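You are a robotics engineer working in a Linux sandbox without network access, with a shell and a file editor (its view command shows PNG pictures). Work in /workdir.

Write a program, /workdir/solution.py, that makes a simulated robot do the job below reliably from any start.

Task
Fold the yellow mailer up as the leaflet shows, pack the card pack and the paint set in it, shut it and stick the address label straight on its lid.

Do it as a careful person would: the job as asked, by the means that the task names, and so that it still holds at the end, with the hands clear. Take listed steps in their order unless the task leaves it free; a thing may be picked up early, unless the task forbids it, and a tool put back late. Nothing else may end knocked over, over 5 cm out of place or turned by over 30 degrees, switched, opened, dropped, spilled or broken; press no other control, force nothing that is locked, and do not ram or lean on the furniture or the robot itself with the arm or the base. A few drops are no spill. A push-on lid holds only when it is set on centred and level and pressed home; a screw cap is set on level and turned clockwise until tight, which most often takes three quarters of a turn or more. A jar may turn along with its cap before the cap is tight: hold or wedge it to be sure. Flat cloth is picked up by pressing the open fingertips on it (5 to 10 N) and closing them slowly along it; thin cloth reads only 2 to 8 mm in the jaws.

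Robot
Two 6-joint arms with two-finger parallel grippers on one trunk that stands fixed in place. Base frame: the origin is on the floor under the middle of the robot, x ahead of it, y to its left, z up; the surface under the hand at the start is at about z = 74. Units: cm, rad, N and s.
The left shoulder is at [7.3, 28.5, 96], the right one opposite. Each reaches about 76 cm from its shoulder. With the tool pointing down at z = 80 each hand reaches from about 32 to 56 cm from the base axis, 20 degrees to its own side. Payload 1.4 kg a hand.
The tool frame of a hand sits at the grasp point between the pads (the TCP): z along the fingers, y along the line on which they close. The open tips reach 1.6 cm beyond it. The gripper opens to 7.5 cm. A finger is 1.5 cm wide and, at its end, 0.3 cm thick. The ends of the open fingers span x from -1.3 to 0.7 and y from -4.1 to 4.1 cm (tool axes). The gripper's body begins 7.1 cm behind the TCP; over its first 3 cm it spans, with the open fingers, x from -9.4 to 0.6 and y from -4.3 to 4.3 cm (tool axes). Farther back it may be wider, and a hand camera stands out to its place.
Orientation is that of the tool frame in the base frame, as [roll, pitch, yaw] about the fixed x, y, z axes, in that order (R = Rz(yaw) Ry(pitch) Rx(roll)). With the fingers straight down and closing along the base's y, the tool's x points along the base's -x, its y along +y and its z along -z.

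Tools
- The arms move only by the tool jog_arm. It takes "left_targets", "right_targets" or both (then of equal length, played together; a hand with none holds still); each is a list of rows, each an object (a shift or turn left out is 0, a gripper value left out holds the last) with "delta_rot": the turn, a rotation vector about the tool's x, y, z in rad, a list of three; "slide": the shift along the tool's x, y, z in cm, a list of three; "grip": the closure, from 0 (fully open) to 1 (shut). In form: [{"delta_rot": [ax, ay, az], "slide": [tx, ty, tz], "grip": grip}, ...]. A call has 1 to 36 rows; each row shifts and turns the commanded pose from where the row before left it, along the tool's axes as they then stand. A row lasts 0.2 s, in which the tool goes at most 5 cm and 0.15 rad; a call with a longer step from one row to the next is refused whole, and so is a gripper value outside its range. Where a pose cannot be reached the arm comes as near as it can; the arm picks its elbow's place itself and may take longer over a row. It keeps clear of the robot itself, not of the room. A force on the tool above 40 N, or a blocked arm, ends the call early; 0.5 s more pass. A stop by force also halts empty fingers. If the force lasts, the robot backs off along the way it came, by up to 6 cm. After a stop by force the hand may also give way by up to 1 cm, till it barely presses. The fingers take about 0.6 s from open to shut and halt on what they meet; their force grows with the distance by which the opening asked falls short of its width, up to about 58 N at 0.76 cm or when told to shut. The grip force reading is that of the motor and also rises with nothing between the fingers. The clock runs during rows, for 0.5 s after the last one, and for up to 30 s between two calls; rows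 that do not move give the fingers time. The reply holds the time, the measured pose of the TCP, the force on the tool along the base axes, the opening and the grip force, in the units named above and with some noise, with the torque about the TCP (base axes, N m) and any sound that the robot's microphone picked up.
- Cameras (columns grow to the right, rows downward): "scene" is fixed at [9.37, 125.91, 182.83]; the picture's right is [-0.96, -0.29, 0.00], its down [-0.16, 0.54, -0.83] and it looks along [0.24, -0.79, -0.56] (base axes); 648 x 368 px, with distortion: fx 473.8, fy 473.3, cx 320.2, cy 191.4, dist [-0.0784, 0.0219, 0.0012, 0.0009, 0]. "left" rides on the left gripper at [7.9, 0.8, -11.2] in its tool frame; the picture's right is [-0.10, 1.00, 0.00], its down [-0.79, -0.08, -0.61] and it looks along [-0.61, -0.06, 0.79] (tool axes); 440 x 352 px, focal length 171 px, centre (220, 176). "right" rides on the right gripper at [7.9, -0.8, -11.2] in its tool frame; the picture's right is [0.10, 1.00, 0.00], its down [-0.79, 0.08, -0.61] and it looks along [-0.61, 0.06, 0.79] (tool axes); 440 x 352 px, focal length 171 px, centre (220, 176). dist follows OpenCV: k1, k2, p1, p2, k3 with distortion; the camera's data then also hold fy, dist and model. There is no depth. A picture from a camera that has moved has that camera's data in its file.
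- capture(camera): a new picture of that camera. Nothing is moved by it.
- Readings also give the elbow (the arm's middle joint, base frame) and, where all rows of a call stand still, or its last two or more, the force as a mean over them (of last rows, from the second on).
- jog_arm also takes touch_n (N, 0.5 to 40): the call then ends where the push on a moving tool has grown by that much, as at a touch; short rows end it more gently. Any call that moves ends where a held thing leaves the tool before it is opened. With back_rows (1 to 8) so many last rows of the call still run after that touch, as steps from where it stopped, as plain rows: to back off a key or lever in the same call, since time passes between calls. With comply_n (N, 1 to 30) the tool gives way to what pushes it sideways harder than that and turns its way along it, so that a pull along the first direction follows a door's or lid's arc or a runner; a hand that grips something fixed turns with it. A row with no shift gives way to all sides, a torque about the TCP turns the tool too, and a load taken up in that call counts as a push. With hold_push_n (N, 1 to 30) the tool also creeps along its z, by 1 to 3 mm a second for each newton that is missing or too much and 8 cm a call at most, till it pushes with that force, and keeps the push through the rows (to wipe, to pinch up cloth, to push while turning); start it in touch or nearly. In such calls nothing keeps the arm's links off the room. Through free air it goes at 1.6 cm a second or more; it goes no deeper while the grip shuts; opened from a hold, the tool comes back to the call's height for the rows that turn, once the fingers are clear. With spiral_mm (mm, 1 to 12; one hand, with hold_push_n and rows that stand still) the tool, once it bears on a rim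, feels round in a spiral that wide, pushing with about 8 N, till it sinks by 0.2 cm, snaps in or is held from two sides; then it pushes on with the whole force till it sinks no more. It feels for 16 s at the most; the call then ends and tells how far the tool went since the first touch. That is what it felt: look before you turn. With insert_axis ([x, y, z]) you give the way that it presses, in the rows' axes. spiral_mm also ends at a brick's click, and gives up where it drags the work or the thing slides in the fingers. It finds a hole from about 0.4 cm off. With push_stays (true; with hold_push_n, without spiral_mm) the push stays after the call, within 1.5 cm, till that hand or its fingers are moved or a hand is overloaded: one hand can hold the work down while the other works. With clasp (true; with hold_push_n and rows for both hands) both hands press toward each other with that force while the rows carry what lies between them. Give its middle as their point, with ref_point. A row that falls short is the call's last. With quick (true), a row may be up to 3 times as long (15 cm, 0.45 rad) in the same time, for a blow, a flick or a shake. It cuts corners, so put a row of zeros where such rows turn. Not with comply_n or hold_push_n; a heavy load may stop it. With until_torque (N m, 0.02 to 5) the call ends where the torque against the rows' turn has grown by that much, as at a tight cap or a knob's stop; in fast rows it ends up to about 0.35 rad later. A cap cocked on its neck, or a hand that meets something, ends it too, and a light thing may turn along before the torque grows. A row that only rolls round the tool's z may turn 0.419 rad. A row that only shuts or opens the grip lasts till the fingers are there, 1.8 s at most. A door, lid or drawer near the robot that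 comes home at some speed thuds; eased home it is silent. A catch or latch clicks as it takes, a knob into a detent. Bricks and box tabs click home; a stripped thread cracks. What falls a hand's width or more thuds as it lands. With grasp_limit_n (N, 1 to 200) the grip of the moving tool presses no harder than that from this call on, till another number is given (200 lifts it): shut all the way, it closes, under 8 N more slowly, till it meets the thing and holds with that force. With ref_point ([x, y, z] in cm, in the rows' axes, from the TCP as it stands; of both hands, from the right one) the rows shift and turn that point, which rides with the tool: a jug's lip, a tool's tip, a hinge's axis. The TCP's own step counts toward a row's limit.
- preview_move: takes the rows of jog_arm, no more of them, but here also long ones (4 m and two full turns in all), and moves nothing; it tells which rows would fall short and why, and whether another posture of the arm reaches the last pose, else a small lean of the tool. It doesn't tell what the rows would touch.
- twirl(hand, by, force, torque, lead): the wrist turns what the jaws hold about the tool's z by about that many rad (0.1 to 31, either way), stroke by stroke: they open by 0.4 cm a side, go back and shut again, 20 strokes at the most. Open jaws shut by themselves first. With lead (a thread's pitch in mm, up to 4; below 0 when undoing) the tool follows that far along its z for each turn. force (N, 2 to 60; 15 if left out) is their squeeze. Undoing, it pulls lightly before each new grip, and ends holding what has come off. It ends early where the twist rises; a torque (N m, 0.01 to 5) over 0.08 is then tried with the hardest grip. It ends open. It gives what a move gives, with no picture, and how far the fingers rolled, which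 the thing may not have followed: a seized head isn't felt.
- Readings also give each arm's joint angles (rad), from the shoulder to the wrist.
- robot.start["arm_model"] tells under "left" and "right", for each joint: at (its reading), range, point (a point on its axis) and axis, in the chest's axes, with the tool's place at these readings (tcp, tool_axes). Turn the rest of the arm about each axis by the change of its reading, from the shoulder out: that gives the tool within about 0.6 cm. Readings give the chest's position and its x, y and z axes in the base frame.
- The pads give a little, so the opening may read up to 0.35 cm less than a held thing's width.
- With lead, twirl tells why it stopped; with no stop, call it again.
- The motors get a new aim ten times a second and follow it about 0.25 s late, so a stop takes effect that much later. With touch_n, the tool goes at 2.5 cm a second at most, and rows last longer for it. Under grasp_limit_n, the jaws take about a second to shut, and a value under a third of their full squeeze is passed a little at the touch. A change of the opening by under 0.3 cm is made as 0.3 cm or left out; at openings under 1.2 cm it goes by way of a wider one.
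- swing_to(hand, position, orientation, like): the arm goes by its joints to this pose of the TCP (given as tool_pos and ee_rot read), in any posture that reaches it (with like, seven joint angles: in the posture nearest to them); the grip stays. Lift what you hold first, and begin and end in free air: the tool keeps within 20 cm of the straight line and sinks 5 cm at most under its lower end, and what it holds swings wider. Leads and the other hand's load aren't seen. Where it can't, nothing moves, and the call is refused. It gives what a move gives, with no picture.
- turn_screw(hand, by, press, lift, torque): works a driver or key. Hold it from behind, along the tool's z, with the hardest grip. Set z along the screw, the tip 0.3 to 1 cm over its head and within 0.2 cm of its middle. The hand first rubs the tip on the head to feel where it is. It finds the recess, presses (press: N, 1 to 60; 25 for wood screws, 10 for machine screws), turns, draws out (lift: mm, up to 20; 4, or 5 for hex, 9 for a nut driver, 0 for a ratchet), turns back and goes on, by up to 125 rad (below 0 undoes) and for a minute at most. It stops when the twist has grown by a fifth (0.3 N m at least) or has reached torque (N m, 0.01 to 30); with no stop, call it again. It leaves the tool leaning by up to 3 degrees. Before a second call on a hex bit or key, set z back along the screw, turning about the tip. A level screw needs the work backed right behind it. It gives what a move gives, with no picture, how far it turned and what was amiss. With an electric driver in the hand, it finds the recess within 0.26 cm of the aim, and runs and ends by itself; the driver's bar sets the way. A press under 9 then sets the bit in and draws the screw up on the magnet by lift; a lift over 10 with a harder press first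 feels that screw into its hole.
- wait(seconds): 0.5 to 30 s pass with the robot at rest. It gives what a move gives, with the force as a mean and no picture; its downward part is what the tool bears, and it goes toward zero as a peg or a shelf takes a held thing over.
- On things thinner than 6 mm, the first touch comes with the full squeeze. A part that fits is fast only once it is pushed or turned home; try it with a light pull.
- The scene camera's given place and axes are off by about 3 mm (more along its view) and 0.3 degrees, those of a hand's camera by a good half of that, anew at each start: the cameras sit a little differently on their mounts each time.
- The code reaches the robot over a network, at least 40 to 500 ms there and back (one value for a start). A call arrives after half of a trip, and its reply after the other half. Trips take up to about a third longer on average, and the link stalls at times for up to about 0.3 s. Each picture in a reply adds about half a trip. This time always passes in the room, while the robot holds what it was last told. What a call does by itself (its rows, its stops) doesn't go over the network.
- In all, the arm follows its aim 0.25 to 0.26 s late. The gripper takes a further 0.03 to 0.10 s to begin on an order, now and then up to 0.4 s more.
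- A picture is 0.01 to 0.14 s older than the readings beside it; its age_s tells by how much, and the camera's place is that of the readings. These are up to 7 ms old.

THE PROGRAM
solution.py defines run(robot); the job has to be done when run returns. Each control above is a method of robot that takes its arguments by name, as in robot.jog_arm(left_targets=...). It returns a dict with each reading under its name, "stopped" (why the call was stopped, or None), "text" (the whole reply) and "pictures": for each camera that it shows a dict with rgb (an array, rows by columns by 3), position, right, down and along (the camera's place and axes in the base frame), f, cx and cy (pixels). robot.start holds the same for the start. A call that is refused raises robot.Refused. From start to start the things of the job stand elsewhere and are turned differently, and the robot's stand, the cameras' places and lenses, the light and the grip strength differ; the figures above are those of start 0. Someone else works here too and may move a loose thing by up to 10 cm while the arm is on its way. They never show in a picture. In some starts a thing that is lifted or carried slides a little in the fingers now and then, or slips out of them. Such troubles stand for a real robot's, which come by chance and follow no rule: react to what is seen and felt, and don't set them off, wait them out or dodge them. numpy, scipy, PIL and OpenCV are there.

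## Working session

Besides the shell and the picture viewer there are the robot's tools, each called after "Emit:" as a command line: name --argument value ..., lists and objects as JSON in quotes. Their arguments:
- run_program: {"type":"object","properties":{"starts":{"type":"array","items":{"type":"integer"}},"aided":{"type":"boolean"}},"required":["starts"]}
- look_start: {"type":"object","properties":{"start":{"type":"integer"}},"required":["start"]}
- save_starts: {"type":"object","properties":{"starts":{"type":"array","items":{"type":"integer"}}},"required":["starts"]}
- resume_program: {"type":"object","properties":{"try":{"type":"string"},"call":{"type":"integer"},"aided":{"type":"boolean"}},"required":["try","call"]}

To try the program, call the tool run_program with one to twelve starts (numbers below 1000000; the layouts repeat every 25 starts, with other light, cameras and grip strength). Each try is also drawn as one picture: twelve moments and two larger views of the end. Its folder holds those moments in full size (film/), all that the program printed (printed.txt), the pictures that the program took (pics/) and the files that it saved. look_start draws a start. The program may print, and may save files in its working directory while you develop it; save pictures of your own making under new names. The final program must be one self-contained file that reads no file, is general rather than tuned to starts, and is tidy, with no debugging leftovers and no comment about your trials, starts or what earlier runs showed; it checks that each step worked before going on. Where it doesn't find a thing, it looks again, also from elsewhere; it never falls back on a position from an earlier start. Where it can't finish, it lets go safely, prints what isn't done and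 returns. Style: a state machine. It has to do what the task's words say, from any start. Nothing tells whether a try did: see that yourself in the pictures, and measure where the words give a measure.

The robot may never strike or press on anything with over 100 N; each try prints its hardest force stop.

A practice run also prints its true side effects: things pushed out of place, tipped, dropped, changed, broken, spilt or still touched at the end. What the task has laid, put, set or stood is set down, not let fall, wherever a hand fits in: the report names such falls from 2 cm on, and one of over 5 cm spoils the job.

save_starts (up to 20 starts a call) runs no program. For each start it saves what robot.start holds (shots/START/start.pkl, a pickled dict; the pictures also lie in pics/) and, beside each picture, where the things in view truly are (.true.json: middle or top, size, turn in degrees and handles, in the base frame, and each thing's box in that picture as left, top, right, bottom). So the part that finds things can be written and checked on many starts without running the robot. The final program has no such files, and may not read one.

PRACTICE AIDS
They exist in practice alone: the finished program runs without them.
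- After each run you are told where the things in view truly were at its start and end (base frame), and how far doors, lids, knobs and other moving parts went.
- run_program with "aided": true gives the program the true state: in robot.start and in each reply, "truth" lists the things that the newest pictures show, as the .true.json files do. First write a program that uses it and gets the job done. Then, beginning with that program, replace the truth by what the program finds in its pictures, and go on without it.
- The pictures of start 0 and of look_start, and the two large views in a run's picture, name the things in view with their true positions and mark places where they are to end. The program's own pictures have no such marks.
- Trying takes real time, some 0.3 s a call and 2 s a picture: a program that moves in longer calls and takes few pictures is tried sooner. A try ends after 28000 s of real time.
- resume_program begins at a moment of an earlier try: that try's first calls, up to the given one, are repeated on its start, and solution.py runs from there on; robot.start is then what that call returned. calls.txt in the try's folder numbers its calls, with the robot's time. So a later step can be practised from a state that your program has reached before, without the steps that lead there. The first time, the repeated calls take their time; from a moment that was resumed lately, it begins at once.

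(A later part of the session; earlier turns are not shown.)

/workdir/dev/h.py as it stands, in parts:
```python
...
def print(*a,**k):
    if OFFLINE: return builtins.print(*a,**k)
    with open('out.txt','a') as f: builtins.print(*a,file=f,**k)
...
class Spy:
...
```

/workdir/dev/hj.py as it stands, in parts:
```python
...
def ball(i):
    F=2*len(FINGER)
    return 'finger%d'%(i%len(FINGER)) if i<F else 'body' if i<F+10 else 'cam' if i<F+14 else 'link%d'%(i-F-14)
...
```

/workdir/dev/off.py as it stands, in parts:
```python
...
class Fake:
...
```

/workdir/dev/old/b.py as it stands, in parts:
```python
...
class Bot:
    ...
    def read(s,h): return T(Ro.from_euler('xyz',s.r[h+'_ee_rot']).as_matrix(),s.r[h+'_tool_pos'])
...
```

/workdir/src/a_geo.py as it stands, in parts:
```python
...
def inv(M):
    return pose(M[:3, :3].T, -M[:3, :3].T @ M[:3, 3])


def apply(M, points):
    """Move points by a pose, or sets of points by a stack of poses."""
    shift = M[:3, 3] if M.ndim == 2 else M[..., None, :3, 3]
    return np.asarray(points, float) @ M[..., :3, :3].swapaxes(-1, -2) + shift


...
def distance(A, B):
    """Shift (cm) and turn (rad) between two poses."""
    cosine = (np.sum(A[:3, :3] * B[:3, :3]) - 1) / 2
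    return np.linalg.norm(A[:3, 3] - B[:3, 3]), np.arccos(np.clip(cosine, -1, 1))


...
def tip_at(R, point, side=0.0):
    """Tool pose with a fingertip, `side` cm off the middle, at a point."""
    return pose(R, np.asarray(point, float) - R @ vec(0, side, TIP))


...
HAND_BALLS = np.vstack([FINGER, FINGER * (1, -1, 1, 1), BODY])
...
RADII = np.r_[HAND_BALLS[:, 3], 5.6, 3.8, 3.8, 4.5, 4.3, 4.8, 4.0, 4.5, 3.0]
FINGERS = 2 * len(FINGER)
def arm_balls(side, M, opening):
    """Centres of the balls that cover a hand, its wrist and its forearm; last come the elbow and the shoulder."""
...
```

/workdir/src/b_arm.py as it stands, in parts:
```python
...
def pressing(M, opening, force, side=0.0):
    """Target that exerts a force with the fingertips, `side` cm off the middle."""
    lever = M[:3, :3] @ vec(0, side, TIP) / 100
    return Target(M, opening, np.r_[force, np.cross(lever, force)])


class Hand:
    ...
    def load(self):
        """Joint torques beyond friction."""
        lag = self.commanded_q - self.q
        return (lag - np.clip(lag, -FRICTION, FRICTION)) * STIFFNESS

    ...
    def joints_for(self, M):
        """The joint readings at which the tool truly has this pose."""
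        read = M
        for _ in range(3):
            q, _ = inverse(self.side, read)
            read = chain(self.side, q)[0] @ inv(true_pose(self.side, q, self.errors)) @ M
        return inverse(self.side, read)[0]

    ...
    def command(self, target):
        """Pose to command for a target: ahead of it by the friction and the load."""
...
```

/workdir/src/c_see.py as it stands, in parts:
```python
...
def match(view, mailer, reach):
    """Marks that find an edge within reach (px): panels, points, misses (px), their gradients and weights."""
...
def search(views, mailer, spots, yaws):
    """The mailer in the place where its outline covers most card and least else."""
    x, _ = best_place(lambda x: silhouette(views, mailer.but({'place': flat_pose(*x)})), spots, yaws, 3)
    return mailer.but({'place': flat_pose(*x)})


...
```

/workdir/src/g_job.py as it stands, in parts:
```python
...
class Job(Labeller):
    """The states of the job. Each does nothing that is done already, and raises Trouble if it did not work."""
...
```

```bash
cd /workdir; cat > dev/tpin.py <<'E'
from dry import *
import glob,re
job=Job(Spy(Fake(g,0)))
rows=[]
def seg_d(P,a,b):
    t=np.clip((P-a)@(b-a)/((b-a)@(b-a)),0,1); return np.linalg.norm(P-a-t[:,None]*(b-a),axis=1),t
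for run in sorted(glob.glob('/workdir/runs/07[79]_start*')+glob.glob('/workdir/runs/080_start*')):
    L=open(run+'/out.txt').read().split('\n')
    for i in [i for i,l in enumerate(L) if '> pin the label' in l]:
        seg=L[i+1:i+14]; j=next(k for k,l in enumerate(seg) if 'LOOK' in l); seg=seg[:j+1]
        n=int(re.search(r'LOOK #(\d+)',seg[-1]).group(1)); d=pickle.load(open(run+'/look_%04d.pkl'%n,'rb'))
        num=lambda l,k:np.array(re.findall(r'\[([^\]]*)\]',l)[k].split(),float)
        r=[l for l in seg if re.match(r'#\d+ \d+s r',l)][-2]; l=[l for l in seg if re.match(r'#\d+ \d+s l',l)][-1]
        B=d['prior'][0]
        ML=d['cams'][0]@inv(job.hands[1].mount); MR=d['cams'][1]@inv(job.hands[-1].mount); MR=tip_at(MR[:3,:3],apply(B,num(r,0)))
        h=job.hands[-1]; h.lead*=0; h.wanted_q=h.joints_for(MR); MC=h.command(pressing(MR,0,-16*Z))
        a,b=arm_balls(1,ML,2.2),arm_balls(-1,MC,0); n0=len(HAND_BALLS)
        df,tf=seg_d(a,b[n0+3],b[-2]); du,tu=seg_d(a,b[-2],b[-1]); df-=RADII; du-=RADII
        G=cdist(a,b)-RADII[:,None]-RADII; G[:FINGERS,:FINGERS]=99; p,q=np.unravel_index(G.argmin(),G.shape)
        rows.append((G.min(),'%s %s %5.1f gap %.1f %s/%s fore %.1f %s t%.2f upper %.1f lag %.1f'%(run[-8:],'OUT' if 'out of' in l else '   ',num(l,1)[2],G.min(),ball(p),ball(q),df.min(),ball(df.argmin()),tf[df.argmin()],du.min(),distance(MR,MC)[0])))
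for r in sorted(rows)[:26]: print(r[1])
E
cd dev; python3 tpin.py
```

```text
start137 OUT  -3.7 gap 0.6 finger7/cam fore 5.9 link0 t0.58 upper 10.1 lag 8.3
_start96      -0.2 gap 0.6 finger0/cam fore 10.0 link0 t0.50 upper 14.5 lag 8.8
start143      -0.2 gap 1.1 finger0/cam fore 10.3 link0 t0.61 upper 12.9 lag 8.0
_start99      -0.2 gap 1.3 finger0/cam fore 10.7 link0 t0.72 upper 12.0 lag 8.3
start131      -0.2 gap 1.3 finger0/cam fore 7.4 link4 t0.70 upper 9.5 lag 7.1
start121      -0.1 gap 1.3 finger0/cam fore 11.3 link0 t0.60 upper 14.1 lag 8.9
start122      -0.2 gap 1.4 finger0/cam fore 8.4 link0 t0.72 upper 9.7 lag 7.7
start125      -0.6 gap 1.4 finger0/cam fore 7.3 link4 t0.70 upper 9.2 lag 6.8
_start97      -0.5 gap 1.4 finger0/cam fore 9.5 link0 t0.65 upper 11.6 lag 7.6
start134      -0.3 gap 1.5 finger0/cam fore 10.1 link0 t0.64 upper 12.3 lag 7.8
start100      -0.7 gap 1.5 finger2/cam fore 5.7 link4 t0.72 upper 7.6 lag 6.7
start101 OUT  -1.9 gap 1.6 finger0/cam fore 7.5 link0 t0.73 upper 8.8 lag 8.1
start132      -0.6 gap 1.6 finger0/cam fore 11.3 link0 t0.56 upper 13.0 lag 7.0
start105      -0.5 gap 1.8 finger0/cam fore 6.9 link4 t0.80 upper 7.5 lag 7.0
start126 OUT  -1.5 gap 2.0 finger0/cam fore 7.6 link0 t0.75 upper 8.8 lag 7.9
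start130      -0.5 gap 2.1 finger0/cam fore 10.4 link4 t0.71 upper 11.4 lag 7.1
start141      -0.6 gap 2.1 finger0/cam fore 8.2 link4 t0.78 upper 7.9 lag 6.6
start135      -0.5 gap 2.5 finger0/cam fore 8.4 link4 t0.80 upper 7.9 lag 6.5
start107      -0.6 gap 2.6 finger0/cam fore 9.3 link4 t0.83 upper 7.6 lag 6.6
start140 OUT  -0.3 gap 2.8 link4/link7 fore 5.6 link4 t0.77 upper 7.3 lag 8.2
start138      -0.3 gap 2.8 link4/link7 fore 7.0 link4 t0.90 upper 6.9 lag 5.9
start102 OUT  -1.4 gap 2.8 finger0/cam fore 8.8 link4 t0.87 upper 5.5 lag 6.2
_start98      -0.3 gap 2.9 finger0/cam fore 9.2 link4 t0.86 upper 5.2 lag 6.1
start127 OUT  -1.3 gap 2.9 finger0/cam fore 7.8 link4 t0.81 upper 7.3 lag 6.7
start123      -0.4 gap 2.9 finger0/cam fore 10.8 link4 t0.83 upper 6.7 lag 6.1
start106      -0.6 gap 3.2 link0/link6 fore 7.1 link0 t0.52 upper 10.7 lag 9.1
```

```bash
cd /workdir; sed -n '/CK.*stick the label/,$p' runs/080_start139/out.txt | grep -v "^#" | cut -c1-200 | head -24; echo; sed -n '/INJECTED/,$p' runs/080_start133/out.txt | cut -c1-150 | sed -n 8,28p;  echo; sed -n '/INJECTED/,$p' runs/080_start136/out.txt | grep NOTICE | cut -c1-150; sed -n '/INJECTED/,$p' runs/080_start132/out.txt | head -9 | cut -c1-170
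```

```text
== CK 645 stick the label on t=1106 Ri=100 Rr=79 Ro=90 Rfe=90 Rbe=90 fr=89 Lfe=90 Rw=90 ba=91 Lo=90 Lr=91 Li=88 Lbe=90 li=91 Lw=94 tu=89
 NOTICE #645 label True true 50.0 18.3 -72 z81.5 off 46.81 -18.31 80.0° dz0.0 in box frame -28.32 7.21 17.6°
  best [-1.8  3.3 -4.2  0.1 -0.9 -2.3] right (62, 0, -1) j4:-4.2 reach:0.1
Could not stick the label on: no room to take the label.
 LOOK #648 1112s cpu0.2 fit 0.62 off -0.05 0.24 1.5° | li=91 | ERR  
 NOTICE #648 label False true 50.0 18.3 -72 z81.5 off -0.09 0.37 0.0° dz0.0 in box frame -28.35 7.08 17.8°
 NOTICE #650 label False true 50.0 18.3 -72 z81.5 off 0.48 -1.12 8.5° dz0.0 in box frame -28.36 7.06 17.9°
 NOTICE #653 label True true 50.0 18.3 -72 z81.5 off -0.00 -0.18 0.5° dz0.0 in box frame -28.34 7.12 17.7°
== CK 653 make room to finish t=1124 Ri=100 Rr=79 Ro=90 Rfe=90 Rbe=90 fr=89 Lfe=90 Rw=90 ba=91 Lo=90 Lr=91 Li=88 Lbe=90 li=91 Lw=94 tu=89
== CK 653 stick the label on t=1124 Ri=100 Rr=79 Ro=90 Rfe=90 Rbe=90 fr=89 Lfe=90 Rw=90 ba=91 Lo=90 Lr=91 Li=88 Lbe=90 li=91 Lw=94 tu=89
 > take the label left (38, 0, -1) cost 1.8 k3 other:2.5 trunk/link8:6.5
 LOOK #656 1131s cpu0.2 fit 0.42 off 0.05 0.04 0.7° |  | ERR  
 NOTICE #656 label True true 50.0 18.3 -72 z81.5 off 0.13 -0.16 0.0° dz0.0 in box frame -28.34 7.12 17.7°
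INJECTED high pinch
 tab 8.58 0.07 #659 jaws 0.00>0.00 grip 0 Fz 1  
 NOTICE #663 label True true 50.0 18.3 -72 z81.5 off -0.07 0.04 0.5° dz0.0 in box frame -28.34 7.12 17.7°
Could not stick the label on: the label has stayed on its feeder.
 LOOK #666 1146s cpu0.2 fit 0.62 off -0.05 0.11 1.1° | li=91 | ERR  
== CK 666 make room to finish t=1146 Ri=100 Rr=79 Ro=90 Rfe=90 Rbe=90 fr=89 Lfe=90 Rw=90 ba=91 Lo=90 Lr=91 Li=88 Lbe=90 li=91 Lw=94 tu=89
== CK 666 stick the label on t=1146 Ri=100 Rr=79 Ro=90 Rfe=90 Rbe=90 fr=89 Lfe=90 Rw=90 ba=91 Lo=90 Lr=91 Li=88 Lbe=90 li=91 Lw=94 tu=89
 NOTICE #666 label False true 50.0 18.3 -72 z81.5 off 72.35 -13.51 -87.5° dz0.0 in box frame -28.35 7.08 17.8°
 NOTICE #668 label True true 50.0 18.3 -72 z81.5 off 0.37 -0.04 0.0° dz0.0 in box frame -28.34 7.12 17.7°
 > take the label left (38, 0, -1) cost 1.7 k3 other:2.7 trunk/link8:6.5
 LOOK #671 1154s cpu0.1 fit 0.39 off 0.04 0.16 0.7° |  | ERR  

#649 1261s l [-30.6 -7.1 16.7] m[0 -0.14 -0.17] 0.4° F [1 -1 -1] o0.00 
#650 1262s l [-30.7 -6.9 20.9] m[-0.07 0.02 0.07] 0.2° F [0 -1 -2] o0.00 
 NOTICE #651 label True true 32.0 36.4 -78 z81.5 off 0.12 -0.06 -0.5° dz0.0 in box frame -30.17 -9.15 13.9°
Could not stick the label on: the label has stayed on its feeder.
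#652 1266s l [-23.3 -9.7 19.3] m[-0.06 -0.23 -0.13] 0.3° F [0 -2 -2] o0.00 
 LOOK #654 1266s cpu0.3 fit 0.67 off -0.04 -0.01 0.2° | li=91 | ERR  
== CK 654 make room to finish t=1266 fr=89 Lfe=90 Rfe=90 Ri=91 Rr=88 Ro=90 Lo=90 Rbe=90 Lr=80 ba=91 Li=99 Rw=90 li=91 Lbe=90 Lw=96 tu=89
== CK 654 stick the label on t=1266 fr=89 Lfe=90 Rfe=90 Ri=91 Rr=88 Ro=90 Lo=90 Rbe=90 Lr=80 ba=91 Li=99 Rw=90 li=91 Lbe=90 Lw=96 tu=89
 > take the label left (62, 0, -1) cost 1.7 k4 Rw/finger9:5.5 trunk/link8:6.5
#655 1271s l [-29.1 -13.1 15.7] m[0.18 -0.01 0.06] 0.3° F [-0 1 0] o6.55 
 LOOK #657 1271s cpu0.2 fit 0.71 off -0.11 -0.07 0.4° |  | ERR  
 NOTICE #657 label True true 32.0 36.4 -78 z81.5 off 0.25 -0.02 0.0° dz0.0 in box frame -30.17 -9.15 13.9°
Could not stick the label on: the label is not where it was.
#658 1276s l [-23.1 -9.5 19.3] m[0.17 -0.05 -0.17] 0.4° F [0 1 -0] o0.67 
 LOOK #660 1276s cpu0.3 fit 0.66 off -0.02 -0.08 0.4° | li=91 | ERR  
 NOTICE #660 label True true 32.0 36.4 -78 z81.5 off 0.04 -0.10 -0.5° dz0.0 in box frame -30.21 -9.04 13.7°
== CK 660 make room to finish t=1276 fr=89 Lfe=90 Rfe=90 Ri=91 Rr=88 Ro=90 Lo=90 Rbe=90 Lr=80 ba=91 Li=99 Rw=90 li=91 Lbe=90 Lw=96 tu=89
== CK 660 stick the label on t=1276 fr=89 Lfe=90 Rfe=90 Ri=91 Rr=88 Ro=90 Lo=90 Rbe=90 Lr=80 ba=91 Li=99 Rw=90 li=91 Lbe=90 Lw=96 tu=89
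 > take the label left (62, 0, -1) cost 2.2 k1 j3:3.8 trunk/finger10:4.2
#661 1281s l [-29.5 -13 12.8] m[-0.01 0.09 0.16] 0.4° F [0 -0 2] o6.52 
 LOOK #663 1281s cpu0.2 fit 0.69 off -0.10 -0.14 0.5° |  | ERR  

 NOTICE #648 label True true 40.6 26.0 -76 z81.5 off -0.01 0.14 -0.2° dz0.0 in box frame -23.67 -3.87 16.5°
 NOTICE #654 label True true 40.6 26.0 -76 z81.5 off 0.23 0.08 -0.7° dz0.0 in box frame -23.67 -3.87 16.5°
 NOTICE #657 label True true 40.6 26.0 -76 z81.5 off 0.14 -0.02 -0.7° dz0.0 in box frame -23.67 -3.87 16.5°
 NOTICE #660 label True true 40.6 26.0 -76 z81.5 off 0.16 0.04 -0.7° dz0.0 in box frame -23.67 -3.87 16.5°
 NOTICE #667 label False true 43.3 26.5 -77 z89.4 off None in box frame -24.39 -1.12 15.5°
 NOTICE #699 label True true 43.0 2.7 -93 z80.2 off -0.08 0.08 1.2° dz0.1 in box frame -0.48 -0.24 -0.9°
Could not roll the first side wall over: INJECTED.
#378 628s l [-8.9 1.2 3.3] m[0.2 -0 -0.15] 0.7° F [1 2 -1] o7.49 Lo=84 Li=99 Lr=31 Lfe=88 |box -0.4 0.3 -0.1 -1° t0 
#379 630s l [-8.9 -4 8.1] m[0.25 -0.11 -0.14] 0.1° F [0 2 -2] o7.49 Li=76 Lr=25 Lo=49 
#380 632s r [9.7 5.9 4.2] m[-0.27 0.14 -0.21] 0.5° F [0 -4 2] o0.21 ba=45 |box -0.1 -0.5 0.0 2° t0 
#381 634s r [9.7 5.5 3.9] m[-0.06 -0.32 -0.29] 0.8° F [0 -2 -0] o2.99 |box -0.1 -0.5 -0.1 2° t0 
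#382 636s r [11.7 4.5 10.1] m[0.19 -0.37 -0.78] 1.6° F [-1 0 -1] o2.99 |box -0.1 -0.5 -0.1 2° t0 
#383 638s r [22.9 -5.4 19.4] m[0.15 -0.2 -0.07] 1.1° F [-1 2 -0] o0.00 |box -0.1 -0.5 -0.1 2° t0 
#384 641s l [-35.2 -17.2 19.4] m[-0.01 -0.01 -0.1 ] 0.3° F [1 -1 -1] o0.00 |box -0.1 -0.5 -0.1 2° t0 
 LOOK #386 641s cpu0.9 fit 0.52 off 0.10 0.08 -0.9° | fr=83 Rfe=-7 Rbe=71 Ri=69 | ERR  ?Lfe9 ?Lbe11 ?Li9 
```

```bash
cd /workdir; wc -l src/*.py; cat dev/mk; cat src/f_label.py
```

```text
   338 src/a_geo.py
   320 src/b_arm.py
   399 src/c_see.py
   115 src/c_spot.py
   246 src/c_watch.py
   533 src/d_fold.py
   153 src/e_pack.py
   111 src/f_label.py
   449 src/g_job.py
  2664 total
#!/bin/bash
# mk [extra files]: aided build; mk final: the plain program
cd /workdir
if [ "$1" = final ]; then cat src/[a-g]_*.py > solution.py; else cat src/[a-g]_*.py dev/h.py dev/hj.py "$@" > solution.py; fi
python3 -c "import ast;ast.parse(open('solution.py').read())"


# ---------------------------------------------------------------- the label

STRIP = SIZES['label'][1] / 3
CREEP = 0.35    # how far a label slides ahead while it is rolled down


def sloping(deg):
    return vec(0, cosd(deg), -sind(deg))


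class Labeller(Packer):
    """Peels the label off its feeder and sticks it on the lid."""

    label_hold = None    # the hand that has the label, its stance, and how far off the planned spot it has pinched

    def label_spot(self):
        return self.mailer.place @ pose(None, (0, 0, LID_TOP))

    def on_label(self, stance, laid):
        """Tool pose in the frame of a label that is held by its near end and `laid` (0 to 1) from its far end on."""
        pitch, slant, facing = stance
        hang = pitch + 7
        bend = 1.5 * STRIP * Y - STRIP * (sloping(hang * (1 - laid) ** 2) + sloping(hang * (1 - laid ** 2)))
        R = aim(sloping(pitch), facing * X) @ turn(Y, slant)
        return tip_at(R, bend - (1.8 * cosd(pitch) + 0.5 * abs(sind(slant))) * sloping(pitch) + 0.3 * R[:, 0])

    def plan_peel(self):
        """A pinch on the label's free end, as flat as the arm can make it both at the feeder and at the box."""
        ways = []
        for hand, stance in product(self.hands.values(), product((38, 46, 54, 62), (0, 20, -20, 35, -35), (1, -1))):
            here, spot = self.things['label'] @ self.on_label(stance, 1), self.label_spot()
            keys = [(back_off(here, 5), 6.5), (here, 6.5), (shifted(here, 9 * Z), 0),
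                    (shifted(spot @ self.on_label(stance, 0), 3 * Z), 0), (spot @ self.on_label(stance, 1), 2.5),
                    (spot @ shifted(self.on_label(stance, 1), (0, -4, 0.3)), 2.5)]
            ways.append(Way(hand, [key + (self.mailer,) for key in keys], stance, stance[0] / 40 + abs(stance[1]) / 40))
        return self.choose(ways, ['feeder', 'lid', 'tuck', 'front'], 'take the label')

    def peel(self, way):
        """Lift the label's free end with the lower finger, pinch it and roll it up off the feeder."""
        hand, stance = way.hand, way.settings
        self.approach('label', way)
        label = self.things['label']
        M = label @ self.on_label(stance, 1)
        self.move(hand, back_off(M, 2))
        self.settle(hand)
        under = 2 * (3.6 + apply(inv(label) @ M, TIP * Z)[1]) / sind(stance[0])
        self.move(hand, M, Target(shifted(M, -0.6 * Z), under), shifted(M, 0.4 * Z), Target(M, 0.8), speed=0.5, loose=True)
        self.jaws(hand, 0, grasp_limit_n=30)
        self.clench(hand)
        off = np.clip(label[:3, :3].T @ (hand.tip() - apply(M, TIP * Z)), -1.2, 1.2) * (1, 1, 0)
        self.move(hand, *(label @ self.on_label(stance, t) for t in (0.8, 0.6, 0.3, 0)), speed=0.6)
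        self.move(hand, shifted(hand.target.pose, 4 * Z))
        self.views = [self.glance(hand)]
        lying, certain = self.notice('label', label)
        self.expect(not certain or distance(lying, label)[0] > 4, 'the label has stayed on its feeder')
        self.take_up('label', hand, self.on_label(stance, 0), [(-2, 3.4, 1), (2, 3.4, 1)])
        self.label_hold = hand, stance, off

    def lay(self):
        """Touch the label's far end on the lid and roll the rest down.

        The lower finger sticks to the glue, so the other hand pins the label while that finger is drawn out."""
        hand, stance, off = self.label_hold
        helper = self.other(hand)
        self.park(helper)
        self.travel(hand, shifted(self.label_spot() @ self.on_label(stance, 0), 3 * Z))
        self.look()
        path = [self.label_spot() @ shifted(self.on_label(stance, t), off - CREEP * Y) for t in np.linspace(0, 1, 5)]
        self.move(hand, shifted(path[0], Z))
        self.settle(hand)
        self.move(hand, *path, speed=0.4)
        self.hand_over(hand, self.label_spot())
        with suppress(Trouble):
            (above, *_), (M, *_) = self.plan_pin(helper).keys
            self.travel(helper, above, 0)
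            self.move(helper, shifted(M, 0.7 * Z), speed=1.5)
            self.hold(helper, M)
        M, back = shifted(path[-1], 0.3 * Z), -4 * self.mailer.place[:3, 1]
        self.move(hand, Target(M, 2.2), speed=0.5, loose=True)
        self.move(hand, shifted(M, back), shifted(M, back + 4 * Z), speed=0.6, loose=True)
        self.lift_off(helper)

    def plan_pin(self, hand):
        """Shut fingers on the label's far half, clear of the hand at its near end."""
        ways = []
        for x, y, inward, ahead, roll in product((0, 2), (3, 1), (0.2, 0.5, 0.8), (-0.3, 0, 0.3), ROLLS):
            R = aim(vec(inward * hand.side, ahead, -1), turn(Z, roll) @ -Y)
            M = self.label_spot() @ tip_at(R, (-x * hand.side, y, 0.1))
            keys = [(shifted(M, 5 * Z), 0, self.mailer), (M, 0, self.mailer)]
            ways.append(Way(hand, keys, R, np.hypot(ahead, inward - 0.3) + 0.1 * (x - y + 3)))
        return self.choose(ways, ['lid', 'tuck', 'front', 'back'], 'pin the label', self.other(hand).balls())

    def plan_rub(self):
        ways = []
        for hand, ahead, inward, facing in product(self.hands.values(), (0, 0.2), (0, 0.2, 0.4), (1, -1)):
            R = aim(vec(0, ahead, -1), -Y) if facing > 0 else aim(vec(inward * hand.side, ahead, -1), hand.side * X)
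            keys = [(self.label_spot() @ tip_at(R, (0, y, z)), 4.4, self.mailer) for y, z in ((3, 4), (3, 0), (-3, 0))]
            ways.append(Way(hand, keys, R, ahead + inward + (facing < 0)))
        return self.choose(ways, ['lid', 'tuck', 'front', 'back'], 'press the label on')

    def rub(self, way):
        """Press the label on all over with the fingertips."""
        hand = way.hand
        self.arrive(way)
        for opening, y in product((0.8, 4.4), (3.4, 1.1, -1.1, -3.4)):
            M = self.label_spot() @ tip_at(way.settings, (0, y, 0))
            self.move(hand, Target(shifted(M, 1.2 * Z), opening), M, *[pressing(M, opening, -10 * Z)] * 3, M,
                      shifted(M, 1.2 * Z), speed=1.2)
        self.move(hand, shifted(M, 7 * Z))
```

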